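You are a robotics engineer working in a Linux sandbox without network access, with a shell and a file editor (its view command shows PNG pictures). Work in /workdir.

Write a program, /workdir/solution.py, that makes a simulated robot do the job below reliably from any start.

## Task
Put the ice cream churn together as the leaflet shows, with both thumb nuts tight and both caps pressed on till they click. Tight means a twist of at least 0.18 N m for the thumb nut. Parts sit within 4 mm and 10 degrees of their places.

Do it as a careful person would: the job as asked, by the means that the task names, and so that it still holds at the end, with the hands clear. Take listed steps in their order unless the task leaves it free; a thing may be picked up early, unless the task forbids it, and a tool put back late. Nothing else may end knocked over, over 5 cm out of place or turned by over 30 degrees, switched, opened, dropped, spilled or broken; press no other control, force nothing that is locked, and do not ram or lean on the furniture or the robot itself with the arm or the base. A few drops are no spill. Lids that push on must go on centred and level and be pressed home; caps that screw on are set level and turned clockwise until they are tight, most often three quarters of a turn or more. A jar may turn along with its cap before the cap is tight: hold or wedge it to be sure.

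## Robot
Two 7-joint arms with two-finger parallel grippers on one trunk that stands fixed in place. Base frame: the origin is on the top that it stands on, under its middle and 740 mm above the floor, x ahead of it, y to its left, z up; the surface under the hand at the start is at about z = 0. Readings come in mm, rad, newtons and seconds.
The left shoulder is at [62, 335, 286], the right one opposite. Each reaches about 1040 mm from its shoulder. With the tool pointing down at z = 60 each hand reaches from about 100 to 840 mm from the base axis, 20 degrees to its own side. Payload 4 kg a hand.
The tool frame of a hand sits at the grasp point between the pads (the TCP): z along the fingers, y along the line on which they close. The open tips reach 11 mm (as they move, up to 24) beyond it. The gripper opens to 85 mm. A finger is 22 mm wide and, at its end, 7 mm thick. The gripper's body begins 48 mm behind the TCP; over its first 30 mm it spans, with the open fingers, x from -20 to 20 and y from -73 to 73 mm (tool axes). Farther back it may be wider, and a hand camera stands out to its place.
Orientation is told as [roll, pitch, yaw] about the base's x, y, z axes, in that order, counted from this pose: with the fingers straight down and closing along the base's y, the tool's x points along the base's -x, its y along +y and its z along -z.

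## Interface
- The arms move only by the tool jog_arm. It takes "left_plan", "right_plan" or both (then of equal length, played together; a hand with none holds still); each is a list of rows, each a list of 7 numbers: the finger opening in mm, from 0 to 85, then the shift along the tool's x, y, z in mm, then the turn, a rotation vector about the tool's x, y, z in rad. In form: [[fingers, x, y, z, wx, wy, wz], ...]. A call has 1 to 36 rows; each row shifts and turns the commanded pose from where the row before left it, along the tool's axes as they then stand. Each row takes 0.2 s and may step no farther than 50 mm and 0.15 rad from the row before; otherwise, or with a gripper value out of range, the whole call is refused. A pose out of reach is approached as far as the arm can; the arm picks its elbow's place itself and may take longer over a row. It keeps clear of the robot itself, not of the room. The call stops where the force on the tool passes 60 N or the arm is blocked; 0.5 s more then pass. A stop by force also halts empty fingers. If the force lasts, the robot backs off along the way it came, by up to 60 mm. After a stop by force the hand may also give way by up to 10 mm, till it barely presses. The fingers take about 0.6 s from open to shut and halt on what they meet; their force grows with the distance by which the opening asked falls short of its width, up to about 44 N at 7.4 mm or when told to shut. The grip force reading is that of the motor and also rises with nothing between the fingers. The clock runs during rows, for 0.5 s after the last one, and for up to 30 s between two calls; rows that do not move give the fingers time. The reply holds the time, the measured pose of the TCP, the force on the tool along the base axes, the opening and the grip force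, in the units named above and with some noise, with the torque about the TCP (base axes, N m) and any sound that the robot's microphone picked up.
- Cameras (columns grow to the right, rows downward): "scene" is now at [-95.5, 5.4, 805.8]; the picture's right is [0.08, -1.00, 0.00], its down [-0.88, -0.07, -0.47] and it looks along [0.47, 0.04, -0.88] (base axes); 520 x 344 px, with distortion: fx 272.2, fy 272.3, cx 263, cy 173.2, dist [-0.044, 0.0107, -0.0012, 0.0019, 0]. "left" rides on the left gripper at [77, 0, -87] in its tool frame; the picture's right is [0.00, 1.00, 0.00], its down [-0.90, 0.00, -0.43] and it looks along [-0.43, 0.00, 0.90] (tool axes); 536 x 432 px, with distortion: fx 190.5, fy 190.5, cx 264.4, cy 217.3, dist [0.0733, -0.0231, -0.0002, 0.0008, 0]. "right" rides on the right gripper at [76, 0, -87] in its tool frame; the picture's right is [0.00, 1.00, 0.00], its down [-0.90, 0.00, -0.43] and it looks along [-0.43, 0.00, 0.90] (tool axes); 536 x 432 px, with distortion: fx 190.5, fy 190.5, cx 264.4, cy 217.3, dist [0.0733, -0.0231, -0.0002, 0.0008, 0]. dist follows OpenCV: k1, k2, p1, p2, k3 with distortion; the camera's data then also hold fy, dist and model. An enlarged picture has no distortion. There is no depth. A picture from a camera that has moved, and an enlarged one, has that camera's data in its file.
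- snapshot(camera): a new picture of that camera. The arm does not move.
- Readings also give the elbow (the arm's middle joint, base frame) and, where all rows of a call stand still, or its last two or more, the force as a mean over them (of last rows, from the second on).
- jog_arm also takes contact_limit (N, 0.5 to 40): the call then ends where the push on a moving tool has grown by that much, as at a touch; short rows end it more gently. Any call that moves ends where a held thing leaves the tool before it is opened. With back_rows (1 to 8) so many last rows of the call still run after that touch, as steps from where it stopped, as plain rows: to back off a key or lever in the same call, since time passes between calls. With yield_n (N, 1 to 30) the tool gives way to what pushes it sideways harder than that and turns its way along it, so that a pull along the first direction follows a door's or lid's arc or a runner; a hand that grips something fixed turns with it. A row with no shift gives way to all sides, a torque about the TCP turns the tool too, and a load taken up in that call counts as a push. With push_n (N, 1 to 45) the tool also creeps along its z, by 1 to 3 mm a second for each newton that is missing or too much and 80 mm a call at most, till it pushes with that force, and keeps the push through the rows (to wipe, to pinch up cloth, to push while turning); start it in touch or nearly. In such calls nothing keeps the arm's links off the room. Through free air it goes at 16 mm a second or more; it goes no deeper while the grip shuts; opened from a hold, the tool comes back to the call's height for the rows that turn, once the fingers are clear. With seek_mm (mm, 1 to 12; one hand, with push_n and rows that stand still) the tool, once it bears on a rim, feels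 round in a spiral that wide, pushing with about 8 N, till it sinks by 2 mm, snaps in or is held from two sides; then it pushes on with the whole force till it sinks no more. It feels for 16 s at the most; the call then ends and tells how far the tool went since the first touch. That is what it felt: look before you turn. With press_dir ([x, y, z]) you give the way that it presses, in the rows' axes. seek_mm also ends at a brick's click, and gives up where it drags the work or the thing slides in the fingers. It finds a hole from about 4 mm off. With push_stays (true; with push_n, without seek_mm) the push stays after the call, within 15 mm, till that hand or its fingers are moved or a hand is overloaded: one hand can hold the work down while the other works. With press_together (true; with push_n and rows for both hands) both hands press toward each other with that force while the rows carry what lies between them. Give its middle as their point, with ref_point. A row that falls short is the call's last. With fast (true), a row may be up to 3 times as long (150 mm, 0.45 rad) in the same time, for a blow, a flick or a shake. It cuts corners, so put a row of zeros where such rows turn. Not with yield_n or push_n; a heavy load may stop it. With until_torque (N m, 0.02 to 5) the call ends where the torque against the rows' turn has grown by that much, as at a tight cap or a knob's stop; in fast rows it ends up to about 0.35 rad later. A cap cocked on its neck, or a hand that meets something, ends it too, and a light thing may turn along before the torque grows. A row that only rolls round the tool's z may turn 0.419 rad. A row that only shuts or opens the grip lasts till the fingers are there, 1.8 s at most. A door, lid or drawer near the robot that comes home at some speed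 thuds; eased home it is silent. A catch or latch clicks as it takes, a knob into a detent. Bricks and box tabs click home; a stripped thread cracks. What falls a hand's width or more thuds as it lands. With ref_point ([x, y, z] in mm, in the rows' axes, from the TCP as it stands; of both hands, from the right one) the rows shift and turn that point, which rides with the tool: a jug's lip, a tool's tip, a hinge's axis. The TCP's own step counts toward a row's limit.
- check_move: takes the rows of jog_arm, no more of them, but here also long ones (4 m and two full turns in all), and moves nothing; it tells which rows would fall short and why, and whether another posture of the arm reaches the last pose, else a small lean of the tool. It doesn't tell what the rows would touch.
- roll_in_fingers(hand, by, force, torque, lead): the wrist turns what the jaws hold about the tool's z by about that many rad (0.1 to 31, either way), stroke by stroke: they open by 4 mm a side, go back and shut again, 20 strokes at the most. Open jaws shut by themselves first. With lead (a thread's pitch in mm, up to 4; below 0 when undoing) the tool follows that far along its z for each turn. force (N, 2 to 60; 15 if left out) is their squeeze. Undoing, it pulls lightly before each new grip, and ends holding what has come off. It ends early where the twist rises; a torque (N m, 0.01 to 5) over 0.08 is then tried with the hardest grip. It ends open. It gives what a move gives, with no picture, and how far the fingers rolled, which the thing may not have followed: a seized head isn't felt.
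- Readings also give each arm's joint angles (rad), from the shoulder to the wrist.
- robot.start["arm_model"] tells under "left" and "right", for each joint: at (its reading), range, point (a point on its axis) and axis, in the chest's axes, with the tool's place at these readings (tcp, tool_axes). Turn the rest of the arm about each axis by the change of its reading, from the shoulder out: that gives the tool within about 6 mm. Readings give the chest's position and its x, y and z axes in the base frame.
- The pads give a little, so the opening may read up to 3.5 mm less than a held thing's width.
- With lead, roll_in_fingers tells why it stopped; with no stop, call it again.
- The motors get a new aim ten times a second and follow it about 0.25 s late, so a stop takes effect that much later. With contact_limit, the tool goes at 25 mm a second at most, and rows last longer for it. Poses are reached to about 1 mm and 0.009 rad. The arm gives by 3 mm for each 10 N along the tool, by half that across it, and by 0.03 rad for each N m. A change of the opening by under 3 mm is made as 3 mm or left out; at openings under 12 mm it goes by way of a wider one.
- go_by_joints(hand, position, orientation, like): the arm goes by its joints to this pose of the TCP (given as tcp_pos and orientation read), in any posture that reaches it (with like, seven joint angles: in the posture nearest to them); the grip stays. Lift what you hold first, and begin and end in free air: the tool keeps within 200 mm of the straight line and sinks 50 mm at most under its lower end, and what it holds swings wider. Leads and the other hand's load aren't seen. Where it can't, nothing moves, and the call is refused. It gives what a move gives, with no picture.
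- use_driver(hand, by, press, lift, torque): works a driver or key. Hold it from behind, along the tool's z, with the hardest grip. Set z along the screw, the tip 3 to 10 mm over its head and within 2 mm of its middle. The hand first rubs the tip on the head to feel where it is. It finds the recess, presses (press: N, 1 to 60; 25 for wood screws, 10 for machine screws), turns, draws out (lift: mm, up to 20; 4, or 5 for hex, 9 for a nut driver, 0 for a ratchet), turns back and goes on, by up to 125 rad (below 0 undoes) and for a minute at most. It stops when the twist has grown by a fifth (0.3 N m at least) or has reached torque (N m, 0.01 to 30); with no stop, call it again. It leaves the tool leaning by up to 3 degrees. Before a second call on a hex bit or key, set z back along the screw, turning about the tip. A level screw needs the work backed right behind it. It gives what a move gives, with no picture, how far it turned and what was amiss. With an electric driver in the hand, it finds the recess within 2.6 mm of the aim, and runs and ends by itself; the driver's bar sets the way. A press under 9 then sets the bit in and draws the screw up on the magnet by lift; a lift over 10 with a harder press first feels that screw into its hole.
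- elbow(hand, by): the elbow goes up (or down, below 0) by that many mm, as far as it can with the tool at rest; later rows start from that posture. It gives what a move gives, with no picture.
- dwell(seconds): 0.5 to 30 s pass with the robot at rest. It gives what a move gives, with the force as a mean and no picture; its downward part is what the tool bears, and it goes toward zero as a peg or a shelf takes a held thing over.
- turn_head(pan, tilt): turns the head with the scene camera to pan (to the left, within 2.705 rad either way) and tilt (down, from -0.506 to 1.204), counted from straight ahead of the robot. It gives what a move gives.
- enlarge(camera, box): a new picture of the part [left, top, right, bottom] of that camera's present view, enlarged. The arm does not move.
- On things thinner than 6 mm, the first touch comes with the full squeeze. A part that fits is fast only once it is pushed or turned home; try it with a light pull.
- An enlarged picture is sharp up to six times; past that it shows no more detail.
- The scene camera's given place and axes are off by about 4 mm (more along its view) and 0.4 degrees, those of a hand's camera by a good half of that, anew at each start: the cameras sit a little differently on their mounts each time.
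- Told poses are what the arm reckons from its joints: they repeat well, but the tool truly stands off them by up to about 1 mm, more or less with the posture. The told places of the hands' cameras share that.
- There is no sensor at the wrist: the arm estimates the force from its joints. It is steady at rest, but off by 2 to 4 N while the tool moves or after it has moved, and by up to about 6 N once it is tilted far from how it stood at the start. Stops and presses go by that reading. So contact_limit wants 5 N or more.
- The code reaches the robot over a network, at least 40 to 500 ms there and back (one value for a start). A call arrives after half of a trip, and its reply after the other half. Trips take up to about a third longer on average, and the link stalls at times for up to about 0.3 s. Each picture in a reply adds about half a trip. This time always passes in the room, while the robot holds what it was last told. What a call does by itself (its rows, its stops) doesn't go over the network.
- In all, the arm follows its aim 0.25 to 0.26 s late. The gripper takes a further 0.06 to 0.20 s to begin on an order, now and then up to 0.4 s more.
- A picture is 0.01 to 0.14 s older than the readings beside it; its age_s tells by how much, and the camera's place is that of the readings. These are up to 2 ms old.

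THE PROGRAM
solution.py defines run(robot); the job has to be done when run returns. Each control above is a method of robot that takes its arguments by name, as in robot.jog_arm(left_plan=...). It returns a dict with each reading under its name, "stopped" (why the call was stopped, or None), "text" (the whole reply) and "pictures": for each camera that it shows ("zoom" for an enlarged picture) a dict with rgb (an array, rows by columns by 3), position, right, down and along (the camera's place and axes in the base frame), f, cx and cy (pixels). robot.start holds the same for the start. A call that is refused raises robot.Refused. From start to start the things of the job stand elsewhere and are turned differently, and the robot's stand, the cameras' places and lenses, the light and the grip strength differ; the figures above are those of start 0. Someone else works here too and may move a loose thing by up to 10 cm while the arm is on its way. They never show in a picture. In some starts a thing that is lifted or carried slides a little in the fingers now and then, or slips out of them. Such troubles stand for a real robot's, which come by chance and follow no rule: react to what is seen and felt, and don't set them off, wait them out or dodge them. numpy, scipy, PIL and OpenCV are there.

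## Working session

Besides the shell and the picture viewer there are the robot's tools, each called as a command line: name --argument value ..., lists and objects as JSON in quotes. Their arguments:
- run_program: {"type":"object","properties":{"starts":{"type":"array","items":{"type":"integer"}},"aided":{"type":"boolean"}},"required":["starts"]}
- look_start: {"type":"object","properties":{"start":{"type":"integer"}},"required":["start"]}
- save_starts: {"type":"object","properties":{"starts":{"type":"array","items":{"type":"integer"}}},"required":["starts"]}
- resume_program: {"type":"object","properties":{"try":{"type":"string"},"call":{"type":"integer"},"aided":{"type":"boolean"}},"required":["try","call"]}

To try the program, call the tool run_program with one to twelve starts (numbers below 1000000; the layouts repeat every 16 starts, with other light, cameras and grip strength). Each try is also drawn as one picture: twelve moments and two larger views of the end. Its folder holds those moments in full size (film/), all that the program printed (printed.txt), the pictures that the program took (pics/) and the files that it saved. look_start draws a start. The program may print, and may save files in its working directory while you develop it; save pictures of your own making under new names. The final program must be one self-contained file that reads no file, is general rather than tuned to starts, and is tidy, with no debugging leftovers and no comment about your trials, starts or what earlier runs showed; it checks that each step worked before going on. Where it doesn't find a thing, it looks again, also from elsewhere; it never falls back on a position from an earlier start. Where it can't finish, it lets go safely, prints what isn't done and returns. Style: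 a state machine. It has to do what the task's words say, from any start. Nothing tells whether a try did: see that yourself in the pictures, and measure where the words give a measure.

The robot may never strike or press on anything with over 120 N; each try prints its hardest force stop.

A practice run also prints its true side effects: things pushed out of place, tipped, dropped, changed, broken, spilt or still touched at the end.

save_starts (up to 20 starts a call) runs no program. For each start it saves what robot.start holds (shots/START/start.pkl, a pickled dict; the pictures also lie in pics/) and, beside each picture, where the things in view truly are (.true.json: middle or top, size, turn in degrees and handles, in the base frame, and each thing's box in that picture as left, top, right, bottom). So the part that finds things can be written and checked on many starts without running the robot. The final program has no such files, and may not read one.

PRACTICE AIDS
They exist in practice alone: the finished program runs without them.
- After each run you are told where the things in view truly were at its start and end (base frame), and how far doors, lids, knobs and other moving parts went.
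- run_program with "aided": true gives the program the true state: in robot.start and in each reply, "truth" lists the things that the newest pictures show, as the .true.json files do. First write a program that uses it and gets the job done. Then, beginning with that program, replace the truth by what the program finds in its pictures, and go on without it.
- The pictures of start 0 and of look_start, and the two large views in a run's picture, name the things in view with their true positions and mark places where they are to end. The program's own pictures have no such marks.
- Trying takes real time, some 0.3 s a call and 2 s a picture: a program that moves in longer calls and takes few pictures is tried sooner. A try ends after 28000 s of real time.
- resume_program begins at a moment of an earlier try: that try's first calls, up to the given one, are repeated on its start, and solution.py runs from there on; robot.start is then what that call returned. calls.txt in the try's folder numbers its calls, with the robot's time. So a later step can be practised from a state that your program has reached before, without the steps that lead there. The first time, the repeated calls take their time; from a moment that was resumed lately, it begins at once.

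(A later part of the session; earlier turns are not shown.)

run_program --starts '[80,81,82,83,84,85,86,87,88,89,90,91]'

```text
start 80: the program ran to its end; ended at 1625 s after 634 calls; force stops 0; side effects: none; picture: runs/055_start80/film.png
truly, at the start (base frame, mm): churn tub middle [414.0, 6.0, 81.0], turned 114.0 degrees; cream can middle [286.0, -184.0, 53.0], turned -147.0 degrees; dasher shaft middle [81.0, -152.0, 83.0], turned 45.0 degrees; can lid middle [192.0, 115.0, 13.0], turned 179.0 degrees; wooden scraper middle [198.0, -269.0, 51.0], turned 45.0 degrees; wooden scraper middle [156.0, -226.0, 51.0], turned 45.0 degrees; bridge bar middle [400.0, 272.0, 5.0], turned 43.0 degrees; bearing collar middle [672.0, 369.0, 4.0], turned 103.0 degrees; crank arm middle [570.0, 159.0, 37.0], turned 3.0 degrees; crank grip middle [535.0, 365.0, 25.0], turned -71.0 degrees; thumb nut middle [462.0, 181.0, 8.0], turned 91.0 degrees; thumb nut middle [533.0, 291.0, 8.0], turned 151.0 degrees; shaft cap middle [617.0, 82.0, 9.0], turned -31.0 degrees; grip cap middle [688.0, 149.0, 8.0], turned -170.0 degrees; leaflet middle [353.0, 497.0, 133.0], turned 42.0 degrees
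truly, at the end (base frame, mm): churn tub middle [414.0, 6.0, 81.0], turned 114.0 degrees; cream can middle [413.0, 6.0, 65.0], turned -48.0 degrees; dasher shaft middle [413.0, 7.0, 99.0], turned 113.0 degrees; can lid middle [414.0, 7.0, 124.0], turned 141.0 degrees; bridge bar middle [413.0, 6.0, 143.0], turned -66.0 degrees; bearing collar middle [413.0, 7.0, 152.0], turned 66.0 degrees; crank arm middle [425.0, -22.0, 193.0], turned -67.0 degrees; crank grip middle [439.0, -55.0, 195.0], turned -123.0 degrees; thumb nut middle [454.0, -85.0, 156.0], turned -58.0 degrees; thumb nut middle [374.0, 96.0, 156.0], turned 141.0 degrees; shaft cap middle [413.0, 7.0, 181.0], turned -68.0 degrees; grip cap middle [439.0, -55.0, 228.0], turned 153.0 degrees; leaflet middle [353.0, 497.0, 133.0], turned 42.0 degrees
The scraper did not go in.
Setback: the thumb nut is no longer where it was.
The churn is put together.

start 81: the program ran to its end; ended at 1500 s after 600 calls; force stops 0; side effects: none; picture: runs/055_start81/film.png
truly, at the start (base frame, mm): churn tub middle [359.0, 17.0, 81.0], turned -59.0 degrees; cream can middle [151.0, -57.0, 53.0], turned -47.0 degrees; dasher shaft middle [81.0, -152.0, 83.0], turned 45.0 degrees; can lid middle [285.0, -215.0, 13.0], turned 150.0 degrees; wooden scraper middle [198.0, -269.0, 51.0], turned 45.0 degrees; wooden scraper middle [156.0, -226.0, 51.0], turned 45.0 degrees; bridge bar middle [539.0, 269.0, 5.0], turned 114.0 degrees; bearing collar middle [696.0, 220.0, 4.0], turned -133.0 degrees; crank arm middle [192.0, 222.0, 37.0], turned 162.0 degrees; crank grip middle [658.0, 115.0, 25.0], turned -177.0 degrees; thumb nut middle [288.0, 204.0, 8.0], turned 49.0 degrees; thumb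 nut middle [625.0, 323.0, 8.0], turned -27.0 degrees; shaft cap middle [682.0, 284.0, 9.0], turned 6.0 degrees; grip cap middle [488.0, 167.0, 8.0], turned 49.0 degrees; leaflet middle [390.0, 488.0, 133.0], turned 48.0 degrees
truly, at the end (base frame, mm): churn tub middle [359.0, 18.0, 81.0], turned -59.0 degrees; cream can middle [359.0, 19.0, 65.0], turned 73.0 degrees; can lid middle [359.0, 18.0, 124.0], turned -133.0 degrees; wooden scraper middle [341.0, 46.0, 78.0], turned -56.0 degrees; wooden scraper middle [376.0, -7.0, 79.0], turned -57.0 degrees; bridge bar middle [359.0, 18.0, 143.0], turned 122.0 degrees; bearing collar middle [358.0, 20.0, 152.0], turned -115.0 degrees; crank arm middle [376.0, -8.0, 192.0], turned -56.0 degrees; crank grip middle [395.0, -36.0, 194.0], turned 156.0 degrees; thumb nut middle [411.0, -66.0, 156.0], turned 35.0 degrees; thumb nut middle [308.0, 103.0, 156.0], turned -69.0 degrees; shaft cap middle [358.0, 19.0, 180.0], turned -35.0 degrees; grip cap middle [396.0, -37.0, 228.0], turned 7.0 degrees; leaflet middle [390.0, 488.0, 133.0], turned 48.0 degrees
The churn is put together.

start 82: the program ran to its end; ended at 1525 s after 637 calls; force stops 0; side effects: none; picture: runs/055_start82/film.png
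truly, at the start (base frame, mm): churn tub middle [392.0, 27.0, 81.0], turned -28.0 degrees; cream can middle [167.0, -58.0, 53.0], turned -154.0 degrees; dasher shaft middle [81.0, -152.0, 83.0], turned 45.0 degrees; can lid middle [301.0, -188.0, 13.0], turned 51.0 degrees; wooden scraper middle [198.0, -269.0, 51.0], turned 45.0 degrees; wooden scraper middle [156.0, -226.0, 51.0], turned 45.0 degrees; bridge bar middle [547.0, 292.0, 5.0], turned -127.0 degrees; bearing collar middle [586.0, 106.0, 4.0], turned 124.0 degrees; crank arm middle [648.0, 156.0, 37.0], turned -180.0 degrees; crank grip middle [627.0, 263.0, 25.0], turned 62.0 degrees; thumb nut middle [728.0, 180.0, 8.0], turned 141.0 degrees; thumb nut middle [301.0, 195.0, 8.0], turned -47.0 degrees; shaft cap middle [769.0, 368.0, 9.0], turned 165.0 degrees; grip cap middle [775.0, 240.0, 8.0], turned 106.0 degrees; leaflet middle [370.0, 470.0, 133.0], turned 39.0 degrees
truly, at the end (base frame, mm): churn tub middle [393.0, 27.0, 81.0], turned -28.0 degrees; cream can middle [394.0, 26.0, 65.0], turned 104.0 degrees; dasher shaft middle [394.0, 26.0, 99.0], turned 151.0 degrees; can lid middle [393.0, 26.0, 124.0], turned 83.0 degrees; bridge bar middle [393.0, 26.0, 143.0], turned 152.0 degrees; bearing collar middle [394.0, 26.0, 152.0], turned 36.0 degrees; crank arm middle [366.0, 43.0, 192.0], turned 151.0 degrees; crank grip middle [335.0, 60.0, 194.0], turned 17.0 degrees; thumb nut middle [481.0, -19.0, 156.0], turned 82.0 degrees; thumb nut middle [305.0, 72.0, 156.0], turned -78.0 degrees; shaft cap middle [394.0, 27.0, 182.0], turned 106.0 degrees; grip cap middle [335.0, 60.0, 228.0], turned 62.0 degrees; leaflet middle [370.0, 470.0, 133.0], turned 39.0 degrees
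Setback: the bridge is no longer where it was.
The churn is put together.

start 83: the program ran to its end; ended at 1562 s after 669 calls; force stops 0; side effects: none; picture: runs/055_start83/film.png
truly, at the start (base frame, mm): churn tub middle [241.0, 134.0, 81.0], turned -52.0 degrees; cream can middle [390.0, -98.0, 53.0], turned -22.0 degrees; dasher shaft middle [81.0, -152.0, 83.0], turned 45.0 degrees; can lid middle [297.0, -201.0, 13.0], turned -50.0 degrees; wooden scraper middle [198.0, -269.0, 51.0], turned 45.0 degrees; wooden scraper middle [156.0, -226.0, 51.0], turned 45.0 degrees; bridge bar middle [555.0, 436.0, 5.0], turned 41.0 degrees; bearing collar middle [491.0, 69.0, 4.0], turned 101.0 degrees; crank arm middle [548.0, 228.0, 37.0], turned -164.0 degrees; crank grip middle [577.0, 367.0, 25.0], turned -104.0 degrees; thumb nut middle [475.0, 164.0, 8.0], turned -171.0 degrees; thumb nut middle [668.0, 156.0, 8.0], turned -114.0 degrees; shaft cap middle [380.0, 49.0, 9.0], turned -81.0 degrees; grip cap middle [298.0, 259.0, 8.0], turned -68.0 degrees; leaflet middle [417.0, 507.0, 133.0], turned 43.0 degrees
truly, at the end (base frame, mm): churn tub middle [241.0, 135.0, 81.0], turned -52.0 degrees; cream can middle [241.0, 134.0, 65.0], turned 45.0 degrees; dasher shaft middle [241.0, 134.0, 99.0], turned 129.0 degrees; can lid middle [241.0, 135.0, 124.0], turned 4.0 degrees; bridge bar middle [241.0, 135.0, 143.0], turned -52.0 degrees; bearing collar middle [240.0, 135.0, 152.0], turned 94.0 degrees; crank arm middle [219.0, 160.0, 192.0], turned 128.0 degrees; crank grip middle [197.0, 188.0, 193.0], turned -155.0 degrees; thumb nut middle [180.0, 213.0, 156.0], turned -134.0 degrees; thumb nut middle [303.0, 58.0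, 156.0], turned -168.0 degrees; shaft cap middle [239.0, 135.0, 181.0], turned -88.0 degrees; grip cap middle [196.0, 188.0, 227.0], turned -163.0 degrees; leaflet middle [417.0, 507.0, 133.0], turned 43.0 degrees
The churn is put together.

start 84: the program ran to its end; ended at 1872 s after 719 calls; force stops 0; side effects: none; picture: runs/055_start84/film.png
truly, at the start (base frame, mm): churn tub middle [364.0, 60.0, 81.0], turned 45.0 degrees; cream can middle [203.0, -97.0, 53.0], turned -141.0 degrees; dasher shaft middle [81.0, -152.0, 83.0], turned 45.0 degrees; can lid middle [445.0, -107.0, 13.0], turned 143.0 degrees; wooden scraper middle [198.0, -269.0, 51.0], turned 45.0 degrees; wooden scraper middle [156.0, -226.0, 51.0], turned 45.0 degrees; bridge bar middle [606.0, 444.0, 5.0], turned -126.0 degrees; bearing collar middle [253.0, 230.0, 4.0], turned -171.0 degrees; crank arm middle [222.0, 115.0, 37.0], turned -134.0 degrees; crank grip middle [458.0, 346.0, 25.0], turned 159.0 degrees; thumb nut middle [513.0, 223.0, 8.0], turned 30.0 degrees; thumb nut middle [578.0, 110.0, 8.0], turned -67.0 degrees; shaft cap middle [426.0, 208.0, 9.0], turned -115.0 degrees; grip cap middle [741.0, 287.0, 8.0], turned 52.0 degrees; leaflet middle [376.0, 472.0, 133.0], turned 44.0 degrees
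truly, at the end (base frame, mm): churn tub middle [364.0, 60.0, 81.0], turned 45.0 degrees; cream can middle [364.0, 61.0, 65.0], turned -150.0 degrees; can lid middle [364.0, 61.0, 124.0], turned 128.0 degrees; bridge bar middle [364.0, 61.0, 143.0], turned -135.0 degrees; bearing collar middle [364.0, 61.0, 152.0], turned -156.0 degrees; crank arm middle [342.0, 38.0, 192.0], turned -134.0 degrees; crank grip middle [317.0, 13.0, 194.0], turned 159.0 degrees; thumb nut middle [434.0, 130.0, 156.0], turned -6.0 degrees; thumb nut middle [294.0, -10.0, 156.0], turned -111.0 degrees; shaft cap middle [365.0, 62.0, 181.0], turned -112.0 degrees; grip cap middle [317.0, 13.0, 228.0], turned 8.0 degrees; leaflet middle [376.0, 472.0, 133.0], turned 44.0 degrees
The churn is put together.

start 85: the program ran to its end; ended at 1780 s after 781 calls; force stops 0; side effects: none; picture: runs/055_start85/film.png
truly, at the start (base frame, mm): churn tub middle [222.0, 106.0, 81.0], turned -23.0 degrees; cream can middle [177.0, -118.0, 53.0], turned 167.0 degrees; dasher shaft middle [165.0, -250.0, 83.0], turned 90.0 degrees; can lid middle [331.0, -107.0, 13.0], turned -119.0 degrees; wooden scraper middle [330.0, -250.0, 51.0], turned 90.0 degrees; wooden scraper middle [270.0, -250.0, 51.0], turned 90.0 degrees; bridge bar middle [174.0, 429.0, 5.0], turned 98.0 degrees; bearing collar middle [310.0, 327.0, 4.0], turned -149.0 degrees; crank arm middle [393.0, 36.0, 37.0], turned -85.0 degrees; crank grip middle [394.0, 457.0, 25.0], turned 35.0 degrees; thumb nut middle [259.0, 558.0, 8.0], turned 103.0 degrees; thumb nut middle [396.0, 253.0, 8.0], turned 87.0 degrees; shaft cap middle [299.0, 447.0, 9.0], turned -135.0 degrees; grip cap middle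 [227.0, 269.0, 8.0], turned -95.0 degrees
truly, at the end (base frame, mm): churn tub middle [222.0, 106.0, 81.0], turned -23.0 degrees; cream can middle [221.0, 106.0, 65.0], turned -110.0 degrees; dasher shaft middle [221.0, 105.0, 99.0], turned 156.0 degrees; can lid middle [222.0, 106.0, 124.0], turned -84.0 degrees; bridge bar middle [221.0, 106.0, 143.0], turned -23.0 degrees; bearing collar middle [221.0, 105.0, 152.0], turned 173.0 degrees; crank arm middle [251.0, 91.0, 192.0], turned -25.0 degrees; crank grip middle [283.0, 77.0, 194.0], turned -36.0 degrees; thumb nut middle [313.0, 68.0, 156.0], turned -12.0 degrees; thumb nut middle [131.0, 145.0, 156.0], turned 96.0 degrees; shaft cap middle [221.0, 105.0, 180.0], turned 155.0 degrees; grip cap middle [283.0, 76.0, 227.0], turned -77.0 degrees
Setback: the bridge slipped out of the left hand.
Setback: the thumb nut is no longer where it was.
The churn is put together.

start 86: the program ran to its end; ended at 2133 s after 726 calls; force stops 0; side effects: none; picture: runs/055_start86/film.png
truly, at the start (base frame, mm): churn tub middle [150.0, 134.0, 81.0], turned 93.0 degrees; cream can middle [-50.0, 134.0, 53.0], turned 9.0 degrees; dasher shaft middle [115.0, -200.0, 83.0], turned 90.0 degrees; can lid middle [333.0, 85.0, 13.0], turned -110.0 degrees; wooden scraper middle [280.0, -200.0, 51.0], turned 90.0 degrees; wooden scraper middle [220.0, -200.0, 51.0], turned 90.0 degrees; bridge bar middle [83.0, 571.0, 5.0], turned 86.0 degrees; bearing collar middle [206.0, 392.0, 4.0], turned -129.0 degrees; crank arm middle [322.0, 609.0, 37.0], turned 165.0 degrees; crank grip middle [270.0, 291.0, 25.0], turned -132.0 degrees; thumb nut middle [368.0, 403.0, 8.0], turned 178.0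 degrees; thumb nut middle [178.0, 464.0, 8.0], turned 71.0 degrees; shaft cap middle [237.0, 561.0, 9.0], turned -170.0 degrees; grip cap middle [221.0, 470.0, 8.0], turned -96.0 degrees
truly, at the end (base frame, mm): churn tub middle [150.0, 135.0, 81.0], turned 93.0 degrees; cream can middle [150.0, 136.0, 65.0], turned 163.0 degrees; can lid middle [150.0, 136.0, 124.0], turned -62.0 degrees; bridge bar middle [151.0, 136.0, 143.0], turned -87.0 degrees; bearing collar middle [150.0, 137.0, 152.0], turned -158.0 degrees; crank arm middle [151.0, 105.0, 193.0], turned -88.0 degrees; crank grip middle [152.0, 70.0, 195.0], turned -116.0 degrees; thumb nut middle [145.0, 234.0, 156.0], turned 61.0 degrees; thumb nut middle [155.0, 36.0, 156.0], turned -41.0 degrees; shaft cap middle [150.0, 137.0, 181.0], turned 56.0 degrees; grip cap middle [152.0, 70.0, 228.0], turned 143.0 degrees
The churn is put together.

start 87: the program ran to its end; ended at 1571 s after 661 calls; force stops 0; side effects: none; picture: runs/055_start87/film.png
truly, at the start (base frame, mm): churn tub middle [364.0, 60.0, 81.0], turned 45.0 degrees; cream can middle [168.0, -59.0, 53.0], turned -121.0 degrees; dasher shaft middle [81.0, -152.0, 83.0], turned 45.0 degrees; can lid middle [404.0, -153.0, 13.0], turned 77.0 degrees; wooden scraper middle [198.0, -269.0, 51.0], turned 45.0 degrees; wooden scraper middle [156.0, -226.0, 51.0], turned 45.0 degrees; bridge bar middle [565.0, 379.0, 5.0], turned -128.0 degrees; bearing collar middle [467.0, 191.0, 4.0], turned 61.0 degrees; crank arm middle [781.0, 274.0, 37.0], turned -138.0 degrees; crank grip middle [545.0, 149.0, 25.0], turned 3.0 degrees; thumb nut middle [263.0, 195.0, 8.0], turned -9.0 degrees; thumb nut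 middle [461.0, -45.0, 8.0], turned -169.0 degrees; shaft cap middle [681.0, 275.0, 9.0], turned -142.0 degrees; grip cap middle [400.0, 226.0, 8.0], turned -108.0 degrees; leaflet middle [360.0, 500.0, 133.0], turned 35.0 degrees
truly, at the end (base frame, mm): churn tub middle [364.0, 61.0, 81.0], turned 45.0 degrees; cream can middle [364.0, 62.0, 65.0], turned -107.0 degrees; dasher shaft middle [365.0, 62.0, 99.0], turned -136.0 degrees; can lid middle [365.0, 61.0, 124.0], turned 94.0 degrees; bridge bar middle [365.0, 61.0, 143.0], turned -135.0 degrees; bearing collar middle [365.0, 62.0, 152.0], turned 0.0 degrees; crank arm middle [342.0, 40.0, 193.0], turned -136.0 degrees; crank grip middle [316.0, 16.0, 195.0], turned -13.0 degrees; thumb nut middle [434.0, 130.0, 156.0], turned -75.0 degrees; thumb nut middle [294.0, -9.0, 156.0], turned -49.0 degrees; shaft cap middle [365.0, 63.0, 181.0], turned -159.0 degrees; grip cap middle [316.0, 16.0, 228.0], turned 132.0 degrees; leaflet middle [360.0, 500.0, 133.0], turned 35.0 degrees
The scraper did not go in.
Setback: the bridge slipped out of the left hand.
The churn is put together.

start 88: the program ran to its end; ended at 1774 s after 672 calls; force stops 0; side effects: none; picture: runs/055_start88/film.png
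truly, at the start (base frame, mm): churn tub middle [209.0, -209.0, 81.0], turned -90.0 degrees; cream can middle [331.0, 11.0, 53.0], turned -178.0 degrees; dasher shaft middle [235.0, 150.0, 83.0], turned -90.0 degrees; can lid middle [143.0, 20.0, 13.0], turned 92.0 degrees; wooden scraper middle [70.0, 150.0, 51.0], turned -90.0 degrees; wooden scraper middle [130.0, 150.0, 51.0], turned -90.0 degrees; bridge bar middle [238.0, -477.0, 5.0], turned -96.0 degrees; bearing collar middle [131.0, -707.0, 4.0], turned -178.0 degrees; crank arm middle [60.0, -146.0, 37.0], turned 50.0 degrees; crank grip middle [301.0, -665.0, 25.0], turned 67.0 degrees; thumb nut middle [377.0, -172.0, 8.0], turned 63.0 degrees; thumb nut middle [99.0, -595.0, 8.0], turned -14.0 degrees; shaft cap middle [90.0, -547.0, 9.0], turned 124.0 degrees; grip cap middle [171.0, -533.0, 8.0], turned 124.0 degrees; leaflet middle [487.0, -463.0, 133.0], turned -99.0 degrees
truly, at the end (base frame, mm): churn tub middle [209.0, -208.0, 81.0], turned -90.0 degrees; cream can middle [209.0, -209.0, 65.0], turned 136.0 degrees; dasher shaft middle [208.0, -209.0, 99.0], turned -91.0 degrees; can lid middle [208.0, -209.0, 124.0], turned 45.0 degrees; wooden scraper middle [209.0, -177.0, 78.0], turned -89.0 degrees; wooden scraper middle [208.0, -241.0, 79.0], turned -91.0 degrees; bridge bar middle [209.0, -209.0, 143.0], turned 90.0 degrees; bearing collar middle [208.0, -209.0, 152.0], turned -61.0 degrees; crank arm middle [208.0, -176.0, 192.0], turned 89.0 degrees; crank grip middle [208.0, -142.0, 194.0], turned 156.0 degrees; thumb nut middle [209.0, -109.0, 156.0], turned 105.0 degrees; thumb nut middle [209.0, -307.0, 156.0], turned 75.0 degrees; shaft cap middle [208.0, -209.0, 181.0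], turned -118.0 degrees; grip cap middle [208.0, -140.0, 227.0], turned -116.0 degrees; leaflet middle [487.0, -463.0, 133.0], turned -99.0 degrees
The churn is put together.

start 89: the program ran to its end; ended at 1650 s after 725 calls; force stops 0; side effects: none; picture: runs/055_start89/film.png
truly, at the start (base frame, mm): churn tub middle [446.0, 58.0, 81.0], turned -42.0 degrees; cream can middle [226.0, -7.0, 53.0], turned 173.0 degrees; dasher shaft middle [117.0, -117.0, 83.0], turned 45.0 degrees; can lid middle [369.0, -164.0, 13.0], turned -67.0 degrees; wooden scraper middle [233.0, -233.0, 51.0], turned 45.0 degrees; wooden scraper middle [191.0, -191.0, 51.0], turned 45.0 degrees; bridge bar middle [652.0, 358.0, 5.0], turned -105.0 degrees; bearing collar middle [629.0, 57.0, 4.0], turned 74.0 degrees; crank arm middle [602.0, 143.0, 37.0], turned -27.0 degrees; crank grip middle [509.0, 263.0, 25.0], turned -31.0 degrees; thumb nut middle [249.0, 178.0, 8.0], turned 7.0 degrees; thumb nut middle [725.0, 184.0, 8.0], turned 97.0 degrees; shaft cap middle [474.0, 309.0, 9.0], turned -134.0 degrees; grip cap middle [670.0, 84.0, 8.0], turned 26.0 degrees; leaflet middle [340.0, 488.0, 133.0], turned 40.0 degrees
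truly, at the end (base frame, mm): churn tub middle [446.0, 58.0, 81.0], turned -42.0 degrees; cream can middle [445.0, 58.0, 65.0], turned 67.0 degrees; can lid middle [445.0, 59.0, 124.0], turned -11.0 degrees; wooden scraper middle [421.0, 80.0, 78.0], turned 138.0 degrees; bridge bar middle [445.0, 59.0, 143.0], turned 139.0 degrees; bearing collar middle [443.0, 59.0, 152.0], turned -14.0 degrees; crank arm middle [467.0, 37.0, 193.0], turned -43.0 degrees; crank grip middle [493.0, 13.0, 195.0], turned -58.0 degrees; thumb nut middle [372.0, 124.0, 156.0], turned 8.0 degrees; thumb nut middle [520.0, -7.0, 156.0], turned 52.0 degrees; shaft cap middle [443.0, 59.0, 181.0], turned -102.0 degrees; grip cap middle [493.0, 13.0, 228.0], turned -3.0 degrees; leaflet middle [340.0, 488.0, 133.0], turned 40.0 degrees
Setback: the lid slipped out of the right hand.
Setback: the thumb nut is no longer where it was.
The churn is put together.

start 90: the program ran to its end; ended at 1691 s after 644 calls; force stops 0; side effects: none; picture: runs/055_start90/film.png
truly, at the start (base frame, mm): churn tub middle [315.0, -21.0, 81.0], turned -43.0 degrees; cream can middle [146.0, 168.0, 53.0], turned 123.0 degrees; dasher shaft middle [11.0, -152.0, 83.0], turned 45.0 degrees; can lid middle [220.0, -207.0, 13.0], turned 31.0 degrees; wooden scraper middle [127.0, -269.0, 51.0], turned 45.0 degrees; wooden scraper middle [85.0, -226.0, 51.0], turned 45.0 degrees; bridge bar middle [366.0, 283.0, 5.0], turned 41.0 degrees; bearing collar middle [571.0, 104.0, 4.0], turned 32.0 degrees; crank arm middle [615.0, 201.0, 37.0], turned 179.0 degrees; crank grip middle [499.0, 214.0, 25.0], turned 129.0 degrees; thumb nut middle [497.0, 146.0, 8.0], turned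 -119.0 degrees; thumb nut middle [739.0, 337.0, 8.0], turned 10.0 degrees; shaft cap middle [389.0, 157.0, 9.0], turned -79.0 degrees; grip cap middle [592.0, 292.0, 8.0], turned 168.0 degrees; leaflet middle [339.0, 502.0, 133.0], turned 45.0 degrees
truly, at the end (base frame, mm): churn tub middle [315.0, -21.0, 81.0], turned -42.0 degrees; cream can middle [316.0, -21.0, 65.0], turned -174.0 degrees; can lid middle [316.0, -21.0, 124.0], turned 80.0 degrees; bridge bar middle [314.0, -21.0, 143.0], turned -42.0 degrees; bearing collar middle [315.0, -20.0, 152.0], turned 19.0 degrees; crank arm middle [290.0, 3.0, 192.0], turned 137.0 degrees; crank grip middle [264.0, 27.0, 193.0], turned 88.0 degrees; thumb nut middle [242.0, 46.0, 156.0], turned -88.0 degrees; thumb nut middle [388.0, -87.0, 156.0], turned -46.0 degrees; shaft cap middle [314.0, -19.0, 180.0], turned -159.0 degrees; grip cap middle [263.0, 27.0, 227.0], turned 146.0 degrees; leaflet middle [339.0, 502.0, 133.0], turned 45.0 degrees
Setback: the grip cap is no longer where it was.
The churn is put together.

start 91: the program ran to its end; ended at 1541 s after 645 calls; force stops 0; side effects: none; picture: runs/055_start91/film.png
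truly, at the start (base frame, mm): churn tub middle [388.0, 63.0, 81.0], turned 41.0 degrees; cream can middle [166.0, -28.0, 53.0], turned -118.0 degrees; dasher shaft middle [81.0, -152.0, 83.0], turned 45.0 degrees; can lid middle [306.0, -208.0, 13.0], turned -63.0 degrees; wooden scraper middle [198.0, -269.0, 51.0], turned 45.0 degrees; wooden scraper middle [156.0, -226.0, 51.0], turned 45.0 degrees; bridge bar middle [363.0, 231.0, 5.0], turned 45.0 degrees; bearing collar middle [553.0, 244.0, 4.0], turned 179.0 degrees; crank arm middle [544.0, 349.0, 37.0], turned -14.0 degrees; crank grip middle [529.0, -9.0, 25.0], turned -22.0 degrees; thumb nut middle [663.0, 88.0, 8.0], turned -109.0 degrees; thumb nut middle [476.0, 240.0, 8.0], turned -34.0 degrees; shaft cap middle [792.0, 254.0, 9.0], turned -145.0 degrees; grip cap middle [678.0, 359.0, 8.0], turned 44.0 degrees; leaflet middle [394.0, 514.0, 133.0], turned 44.0 degrees
truly, at the end (base frame, mm): churn tub middle [388.0, 62.0, 81.0], turned 41.0 degrees; cream can middle [387.0, 62.0, 65.0], turned -109.0 degrees; dasher shaft middle [386.0, 62.0, 99.0], turned -138.0 degrees; can lid middle [387.0, 62.0, 124.0], turned 6.0 degrees; wooden scraper middle [363.0, 41.0, 79.0], turned -138.0 degrees; wooden scraper middle [411.0, 83.0, 79.0], turned 42.0 degrees; bridge bar middle [388.0, 62.0, 143.0], turned 41.0 degrees; bearing collar middle [386.0, 62.0, 152.0], turned 114.0 degrees; crank arm middle [410.0, 84.0, 192.0], turned 42.0 degrees; crank grip middle [435.0, 107.0, 194.0], turned -72.0 degrees; thumb nut middle [313.0, -2.0, 156.0], turned -165.0 degrees; thumb nut middle [463.0, 127.0, 156.0], turned -123.0 degrees; shaft cap middle [386.0, 62.0, 180.0], turned -180.0 degrees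; grip cap middle [436.0, 108.0, 228.0], turned 12.0 degrees; leaflet middle [394.0, 514.0, 133.0], turned 44.0 degrees
Setback: the scraper slipped out of the left hand.
The scraper did not go in.
The churn is put together.
```

```bash
cd /workdir; ls runs/055_start80/pics | wc -l; ls runs/055_start80/pics | head -8; ls runs/055_start80/pics | tail -4; ls runs/055_start80/film; grep -h -B1 "  roll" runs/054_start76/log.txt | cut -c1-260 | head -14
```

```text
360
000_left.json
000_left.png
000_right.json
000_right.png
000_scene.json
000_scene.png
008_scene.json
008_scene.png
671_zoom.json
671_zoom.png
677_zoom.json
677_zoom.png
00_0s.png
01_41s.png
02_70s.png
03_137s.png
04_215s.png
05_311s.png
06_484s.png
07_642s.png
08_877s.png
09_1092s.png
10_1323s.png
11_1625s.png
    * 417 fingers rolled: 14.992 | strokes: 6
  roll 14.992 False
    * 419 fingers rolled: 13.963 | strokes: 5
  roll 13.963 False
    * 421 fingers rolled: 9.006 | strokes: 5 | stopped: the twist at the wrist rose to the torque asked for
  roll 9.006 True
    * 423 fingers rolled: 2.007 | strokes: 2
  roll 2.007 False
    * 425 fingers rolled: 0.733 | strokes: 2 | stopped: the twist at the wrist rose to the torque asked for
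  roll 0.733 True
--
    * 465 fingers rolled: 14.992 | strokes: 6
  roll 14.992 False
    * 467 fingers rolled: 13.614 | strokes: 5
```

```bash
cd /workdir && md5sum solution.py final_v2.py && wc -l solution.py && ls runs | tail -20 && ls runs/055_start80 runs/055_start80/pics | head -150
```

```text
e4936f6d04bbb025ee0607720c49c117  solution.py
e4936f6d04bbb025ee0607720c49c117  final_v2.py
2259 solution.py
050_start69
051_start64
052_start64
053_start64
054_start76
054_start77
054_start78
054_start79
055_start80
055_start81
055_start82
055_start83
055_start84
055_start85
055_start86
055_start87
055_start88
055_start89
055_start90
055_start91
runs/055_start80:
calls.txt
film
film.png
pics
printed.txt
solution.py

runs/055_start80/pics:
000_left.json
000_left.png
000_right.json
000_right.png
000_scene.json
000_scene.png
008_scene.json
008_scene.png
010_scene.json
010_scene.png
012_scene.json
012_scene.png
014_scene.json
014_scene.png
016_scene.json
016_scene.png
017_left.json
017_left.png
018_right.json
018_right.png
021_scene.json
021_scene.png
022_zoom.json
022_zoom.png
023_zoom.json
023_zoom.png
024_zoom.json
024_zoom.png
025_zoom.json
025_zoom.png
027_zoom.json
027_zoom.png
028_zoom.json
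028_zoom.png
029_zoom.json
029_zoom.png
031_zoom.json
031_zoom.png
032_zoom.json
032_zoom.png
033_zoom.json
033_zoom.png
034_zoom.json
034_zoom.png
035_zoom.json
035_zoom.png
036_zoom.json
036_zoom.png
037_zoom.json
037_zoom.png
038_zoom.json
038_zoom.png
040_zoom.json
040_zoom.png
041_zoom.json
041_zoom.png
042_zoom.json
042_zoom.png
043_zoom.json
043_zoom.png
044_zoom.json
044_zoom.png
045_zoom.json
045_zoom.png
046_zoom.json
046_zoom.png
048_zoom.json
048_zoom.png
049_zoom.json
049_zoom.png
050_zoom.json
050_zoom.png
051_zoom.json
051_zoom.png
052_zoom.json
052_zoom.png
053_zoom.json
053_zoom.png
054_zoom.json
054_zoom.png
055_zoom.json
055_zoom.png
056_zoom.json
056_zoom.png
057_zoom.json
057_zoom.png
059_zoom.json
059_zoom.png
060_zoom.json
060_zoom.png
061_zoom.json
061_zoom.png
068_zoom.json
068_zoom.png
069_zoom.json
069_zoom.png
073_zoom.json
073_zoom.png
074_zoom.json
074_zoom.png
080_zoom.json
080_zoom.png
081_zoom.json
081_zoom.png
087_zoom.json
087_zoom.png
088_zoom.json
088_zoom.png
099_zoom.json
099_zoom.png
100_zoom.json
100_zoom.png
103_zoom.json
103_zoom.png
104_zoom.json
104_zoom.png
111_zoom.json
111_zoom.png
112_zoom.json
112_zoom.png
118_zoom.json
118_zoom.png
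119_zoom.json
119_zoom.png
124_zoom.json
124_zoom.png
128_zoom.json
128_zoom.png
130_zoom.json
130_zoom.png
136_zoom.json
136_zoom.png
142_zoom.json
142_zoom.png
143_zoom.json
143_zoom.png
144_zoom.json
144_zoom.png
156_zoom.json
156_zoom.png
163_zoom.json
```

```bash
cd /workdir && cat runs/055_start80/printed.txt; ls runs/055_start80/film; cat mont.py; ls src; grep -n "^class \|^def \|^    def " solution.py | head -220
```

```text
The scraper did not go in.
Setback: the thumb nut is no longer where it was.
The churn is put together.
00_0s.png
01_41s.png
02_70s.png
03_137s.png
04_215s.png
05_311s.png
06_484s.png
07_642s.png
08_877s.png
09_1092s.png
10_1323s.png
11_1625s.png
import sys,glob
from PIL import Image, ImageDraw
out=sys.argv[1]; cols=int(sys.argv[2]); files=sys.argv[3:]
ims=[Image.open(f).convert('RGB') for f in files]
w=max(i.width for i in ims); h=max(i.height for i in ims)
rows=(len(ims)+cols-1)//cols
W=Image.new('RGB',(w*cols,h*rows))
d=ImageDraw.Draw(W)
for k,i in enumerate(ims):
    W.paste(i,(w*(k%cols),h*(k//cols))); d.text((w*(k%cols)+2,h*(k//cols)+2),files[k].split('/')[-1][:-4],fill=(255,255,0))
W.save(out)
a_geom.py
b_shapes.py
c_fit.py
d_parts.py
e_find.py
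f_hand.py
g_plan.py
h_job.py
23:def pose(shift=(0, 0, 0), turn=(0, 0, 0)):
30:def upright(x, y, z=0.0, yaw=0.0):
34:def inverse(matrix):
41:def apply(matrix, points):
45:def shifted(matrix, shift):
51:def raised(matrix, height):
55:def at_height(matrix, z):
59:def turn_of(matrix):
63:def yaw_of(matrix):
67:def lean_of(matrix):
71:def wrap(angle, period=2 * np.pi):
75:def apart(a, b):
80:def angle_between(a, b):
84:def heading(angle):
88:def tool_pose(point, facing, lean=0.0):
93:def facing_and_lean(tool):
98:def backed_off(tool, distance):
104:class Shape:
107:    def __init__(self):
111:    def ring(self, radius, z, at=(0, 0), span=(0, 2 * np.pi), step=1.2):
119:    def line(self, start, end, step=1.2):
127:    def oblong(self, half_x, half_y, z, at=(0, 0), step=1.2):
134:    def uprights(self, half_x, half_y, low, high, at=(0, 0)):
140:    def box(self, low, high):
144:    def prism(self, corners, low, high):
152:    def turned(self, profile, at=(0, 0), flanks=True):
167:    def wall(self, inner, outer, height):
172:    def including(self, other, place):
180:    def outline(self, eye, screens=(), margin=0.6):
198:    def hides(self, points, eye, margin):
229:def ears_shape():
239:def tub_shape():
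243:def rack_shape():
248:def can_shape():
253:def dasher_shape():
265:def scraper_shape():
271:def lid_shape():
276:def bridge_shape():
286:def collar_shape():
291:def nut_shape():
297:def crank_shape():
308:def grip_shape():
313:def shaft_cap_shape():
318:def grip_cap_shape():
323:def fingertip(gap):
328:def gripper_blocks(gap):
337:def gripper_shape(gap):
344:def gripper_hull(gap):
361:class View:
364:    def __init__(self, picture, tool=None, gap=None, mount=None):
378:    def pixels(self, points):
390:    def project(self, points):
393:    def covers(self, pixels, border=2):
398:    def frame_round(self, points, margin):
407:    def colours(self, pixels, blur):
416:def sample(image, pixels):
426:class Edges:
429:    def __init__(self, shape, place, view, screens=(), camera=None, margin=0.6):
446:    def blur_at(self, place, mark, radius):
454:    def support(self, pixels, blur):
463:    def offsets(self, reach):
479:def adjust(shape, views, model, spread, screens=(), reaches=(5, 3.5, 2.5, 2, 1.5, 1.5), start=None):
513:def scan(shape, views, place, candidates, step, screens=()):
528:def spaced(extent, step):
532:def spread_out(places, extent, step):
539:def peaks(places, scores, count, distance):
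548:def level_search(shape, views, foot, lie, extent, swing=0.0, screens=(), count=4, cells=14):
560:def clearest(fits):
565:def nudged(place, values, pivot):
570:def settle_on_edges(shape, views, place, spread, screens=(), pivot=None):
578:def slide_search(shape, view, place, pivot, swing, twist, screens, extent=10, step=1.25, count=4):
606:class Hold:
610:    def __init__(self, tool, width, depth, middle):
615:class Pinch:
619:    def __init__(self, width, tips, depth, x=0, y=0, sides=(0,), effort=0):
623:    def holds(self, rest, lean):
631:class Rest:
639:    def __init__(self, lie, period, width=0, pivots=(), spares=(), tips_into=None):
643:    def turns(self, foot):
647:    def foot_of(self, place):
651:def on_side(height, middle, width, pivots, spin=0.0, period=2 * np.pi, length=None, spares=()):
658:def on_cone(radius, shoulder, slope):
664:def on_side_or_head(radius, height, pivot):
669:class Kind:
677:    def __init__(self, name, shape, colour, discs, period, pinches=(), toppled=(), spares=(), rough=None):
688:    def standing_holds(self, pinch, lean):
695:    def righting_holds(self, source, target):
703:    def holds(self, source, target):
717:def deepest_hold(tool, source, target):
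719:    def merit(tip):
731:def leaflet_point(x, z):
775:class Part:
779:    def __init__(self, kind, place, rest=None):
783:    def corners(self):
786:    def turn_like(self, place):
790:    def sits_as(self, place):
795:    def discs(self):
805:def turns_of(place, period):
809:def between_pads(in_hand, hold):
816:def near(discs, points, within):
822:def level_gaps(points, discs):
826:def clearance(points, discs):
832:def headroom(points, discs, beside):
844:def tints(rgb):
850:def wood_tint(view, points):
857:def level_grid(half_x, half_y, step):
862:class Table:
865:    def __init__(self, views):
888:    def grid(self, step, margin=0.0):
893:    def inside(self, points):
898:def pattern(kind, rest):
928:class Sight:
935:    def __init__(self, view, zoom, table, robot_bodies, focus=None):
941:    def mask(self, bodies):
951:    def likeness(self, colour):
959:    def read(self, image, points):
963:    def scores(self, images, points, feet):
970:    def likely_feet(self, kind, rest, known, count):
988:    def recognise(self, kind, rests, known, hints=()):
1007:def tell_rest(part, view, rests, screens=()):
1028:def find_leaflet(sights, table):
1033:    def best(feet, blur):
1044:def fit_rest(shape, rest, views, foot, extent, swing, screens=(), rise=0.1, sway=1e-4):
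1055:class Bench:
1058:    def __init__(self):
1062:    def the(self, kind):
1065:    def discs(self, left_out=None):
1069:    def discs_round(self, part, foot):
1077:    def screens(self, part):
1081:    def shift_churn(self, before):
1089:    def drop_risk(self, points):
1094:    def free_spots(self, part, count):
1112:class Trouble(Exception):
1116:class Hand:
1119:    def __init__(self, robot, name, hands, bench):
1134:    def read(self, reply):
1146:    def caps_home(self):
1150:    def call(self, control, **arguments):
1156:    def grips(self):
1161:    def plan(self, poses):
1169:    def follow(self, poses, **options):
1182:    def move(self, poses):
1191:    def straight(self, target, step=ROW_SHIFT, start=None):
1197:    def go(self, target, step=20.0):
1200:    def go_exactly(self, target, point, tolerance=0.3):
1211:    def feel(self, shift, step, limit):
1215:    def lower(self, mouth, seat, limit):
1224:    def set_fingers(self, opening):
1228:    def bring(self, place):
1232:    def load_place(self):
1235:    def lowest(self):
1239:    def unload(self):
1244:    def let_go(self):
1250:    def press(self, force, back):
1259:    def roll(self, by, force, torque):
1267:    def polar(self, tool):
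1274:    def from_polar(self, values):
1279:    def wrist_offset(self, tool):
1282:    def highest_elbow(self, tool):
1291:    def spare_reach(self, tool):
1298:    def room(self, tool, hull, discs):
1306:    def effort(self, poses, hull, discs):
1319:    def passes_mast(self, tool):
1326:    def hull(self):
1331:    def within_reach(self, station):
1342:    def track(first, last, bulge=0.0):
1352:    def poses(self, track):
1355:    def lifted(self, track, ends, hull, discs, beside, above):
1370:    def routes(self, goal, discs, start=None):
1391:    def in_rows(self, poses, start=None):
1397:    def can_follow(self, poses):
1406:    def checked_route(self, goal, onward=()):
1411:    def posture(self, tool):
1419:    def go_by_joints(self, tool, joints):
1425:    def set_posture(self, joints):
1432:    def withdraw(self):
1443:    def park(self):
1450:    def get_ready(self):
1457:    def raise_elbow(self):
1463:    def travel(self, goal):
1470:    def rise(self):
1478:    def bodies(self):
1485:    def view(self, picture):
1488:    def snapshot(self):
1491:    def close_up(self, points, margin):
1499:class Step:
1507:    def __init__(self, kind, support, mouth, depth, period, marks=None):
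1511:    def seat(self, bench):
1517:    def askew(self, bench):
1546:class Plan:
1552:    def __init__(self, effort=np.inf, hand=None, part=None, hold=None, start=None, goal=None, rest=None):
1557:def easiest(plans):
1561:def hover(place, hold):
1567:def tub_pushes(kind, bench, hands):
1588:class Planner:
1591:    def __init__(self, part, step, bench, hands, busy):
1594:    def plan(self):
1604:    def goes_direct(self, rest):
1607:    def next_rest(self, rest):
1610:    def grasp(self, hand, hold, rest, foot):
1617:    def fitting(self, hand, hold):
1625:    def ways(self, rest, foot, target, goal):
1637:    def to_seat(self, rest, foot):
1640:    def onward(self, rest, foot):
1646:    def to_table(self, target):
1676:class Job:
1679:    def __init__(self, robot):
1689:    def run(self):
1701:    def step(self):
1704:    def seat(self):
1708:    def take_over(self, hand):
1718:    def robot_bodies(self):
1722:    def head_view(self, pan):
1726:    def head_sight(self, view):
1733:    def hand_sight(self, hand, focus=None):
1736:    def lookouts(self, focus):
1754:    def sights(self):
1768:    def pick_out(self, sight, kind):
1790:    def lose(self, part):
1799:    def locate(self, hand, part, extent, marks=None):
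```

```bash
cd /workdir && sed -n 1,140p solution.py
```

```text
"""Put the ice cream churn together as its leaflet shows.

Lengths are in mm and angles in rad. Poses are 4 x 4 matrices. A part's own frame has its origin
in the middle of its underside, z up, and x along its long side.
"""
import re
from functools import lru_cache
from itertools import islice, product

import cv2
import numpy as np
from scipy.ndimage import maximum_filter1d
from scipy.optimize import least_squares
from scipy.spatial.transform import Rotation

UP = np.array([0.0, 0.0, 1.0])
TOOL_DOWN = np.diag([-1.0, 1.0, -1.0, 1.0])
BALL = np.array([way / np.linalg.norm(way) for way in np.array(list(product((-1, 0, 1), repeat=3))) if way.any()])


# ---------------------------------------------------------------------------------- poses

def pose(shift=(0, 0, 0), turn=(0, 0, 0)):
    matrix = np.eye(4)
    matrix[:3, :3] = cv2.Rodrigues(np.array(turn, float))[0]
    matrix[:3, 3] = shift
    return matrix


def upright(x, y, z=0.0, yaw=0.0):
    return pose((x, y, z), (0, 0, yaw))


def inverse(matrix):
    result = np.eye(4)
    result[:3, :3] = matrix[:3, :3].T
    result[:3, 3] = -matrix[:3, :3].T @ matrix[:3, 3]
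    return result


def apply(matrix, points):
    return np.asarray(points, float) @ matrix[:3, :3].T + matrix[:3, 3]


def shifted(matrix, shift):
    result = matrix.copy()
    result[:3, 3] += shift
    return result


def raised(matrix, height):
    return shifted(matrix, UP * height)


def at_height(matrix, z):
    return raised(matrix, z - matrix[2, 3])


def turn_of(matrix):
    return Rotation.from_matrix(matrix[:3, :3]).as_rotvec()


def yaw_of(matrix):
    return np.arctan2(matrix[1, 0], matrix[0, 0])


def lean_of(matrix):
    return np.arccos(min(1.0, abs(matrix[2, 2])))


def wrap(angle, period=2 * np.pi):
    return (angle + period / 2) % period - period / 2


def apart(a, b):
    """The level distance between two poses."""
    return np.linalg.norm(a[:2, 3] - b[:2, 3])


def angle_between(a, b):
    return np.linalg.norm(turn_of(inverse(a) @ b))


def heading(angle):
    return np.array([np.cos(angle), np.sin(angle), 0.0])


def tool_pose(point, facing, lean=0.0):
    """Fingers down at the point, the camera on the side `facing`, leaning away from the camera."""
    return upright(*point, facing + np.pi) @ TOOL_DOWN @ pose(turn=(0, lean, 0))


def facing_and_lean(tool):
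    facing = np.arctan2(-tool[0, 1], tool[1, 1]) + np.pi
    return facing, np.arctan2(tool[:3, 2] @ heading(facing), -tool[2, 2])


def backed_off(tool, distance):
    return tool @ pose(-distance * UP)


# ---------------------------------------------------------------------------------- shapes

class Shape:
    """The edges that a camera can see on a thing, and the convex solids that hide them."""

    def __init__(self):
        self.points, self.tangents, self.flanks, self.solids = [], [], [], []
        self.walls = []

    def ring(self, radius, z, at=(0, 0), span=(0, 2 * np.pi), step=1.2):
        count = int(np.clip(radius * (span[1] - span[0]) / step, 10, 90))
        angle = span[0] + (np.arange(count) + 0.5) * (span[1] - span[0]) / count
        cos, sin = np.cos(angle), np.sin(angle)
        self.points.append(np.c_[at[0] + radius * cos, at[1] + radius * sin, np.full(count, z)])
        self.tangents.append(np.c_[-sin, cos, np.zeros(count)])
        return self

    def line(self, start, end, step=1.2):
        start, end = np.array(start, float), np.array(end, float)
        length = np.linalg.norm(end - start)
        count = int(np.clip(length / step, 3, 24))
        self.points.append(start + np.outer((np.arange(count) + 1) / (count + 1), end - start))
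        self.tangents.append(np.tile((end - start) / length, (count, 1)))
        return self

    def oblong(self, half_x, half_y, z, at=(0, 0), step=1.2):
        corners = [(at[0] + i * half_x, at[1] + j * half_y, z)
                   for i, j in ((-1, -1), (1, -1), (1, 1), (-1, 1))]
        for start, end in zip(corners, corners[1:] + corners[:1]):
            self.line(start, end, step)
        return self

    def uprights(self, half_x, half_y, low, high, at=(0, 0)):
        for i, j in ((-1, -1), (1, -1), (1, 1), (-1, 1)):
            x, y = at[0] + i * half_x, at[1] + j * half_y
            self.line((x, y, low), (x, y, high), 3.0)
        return self

    def box(self, low, high):
```

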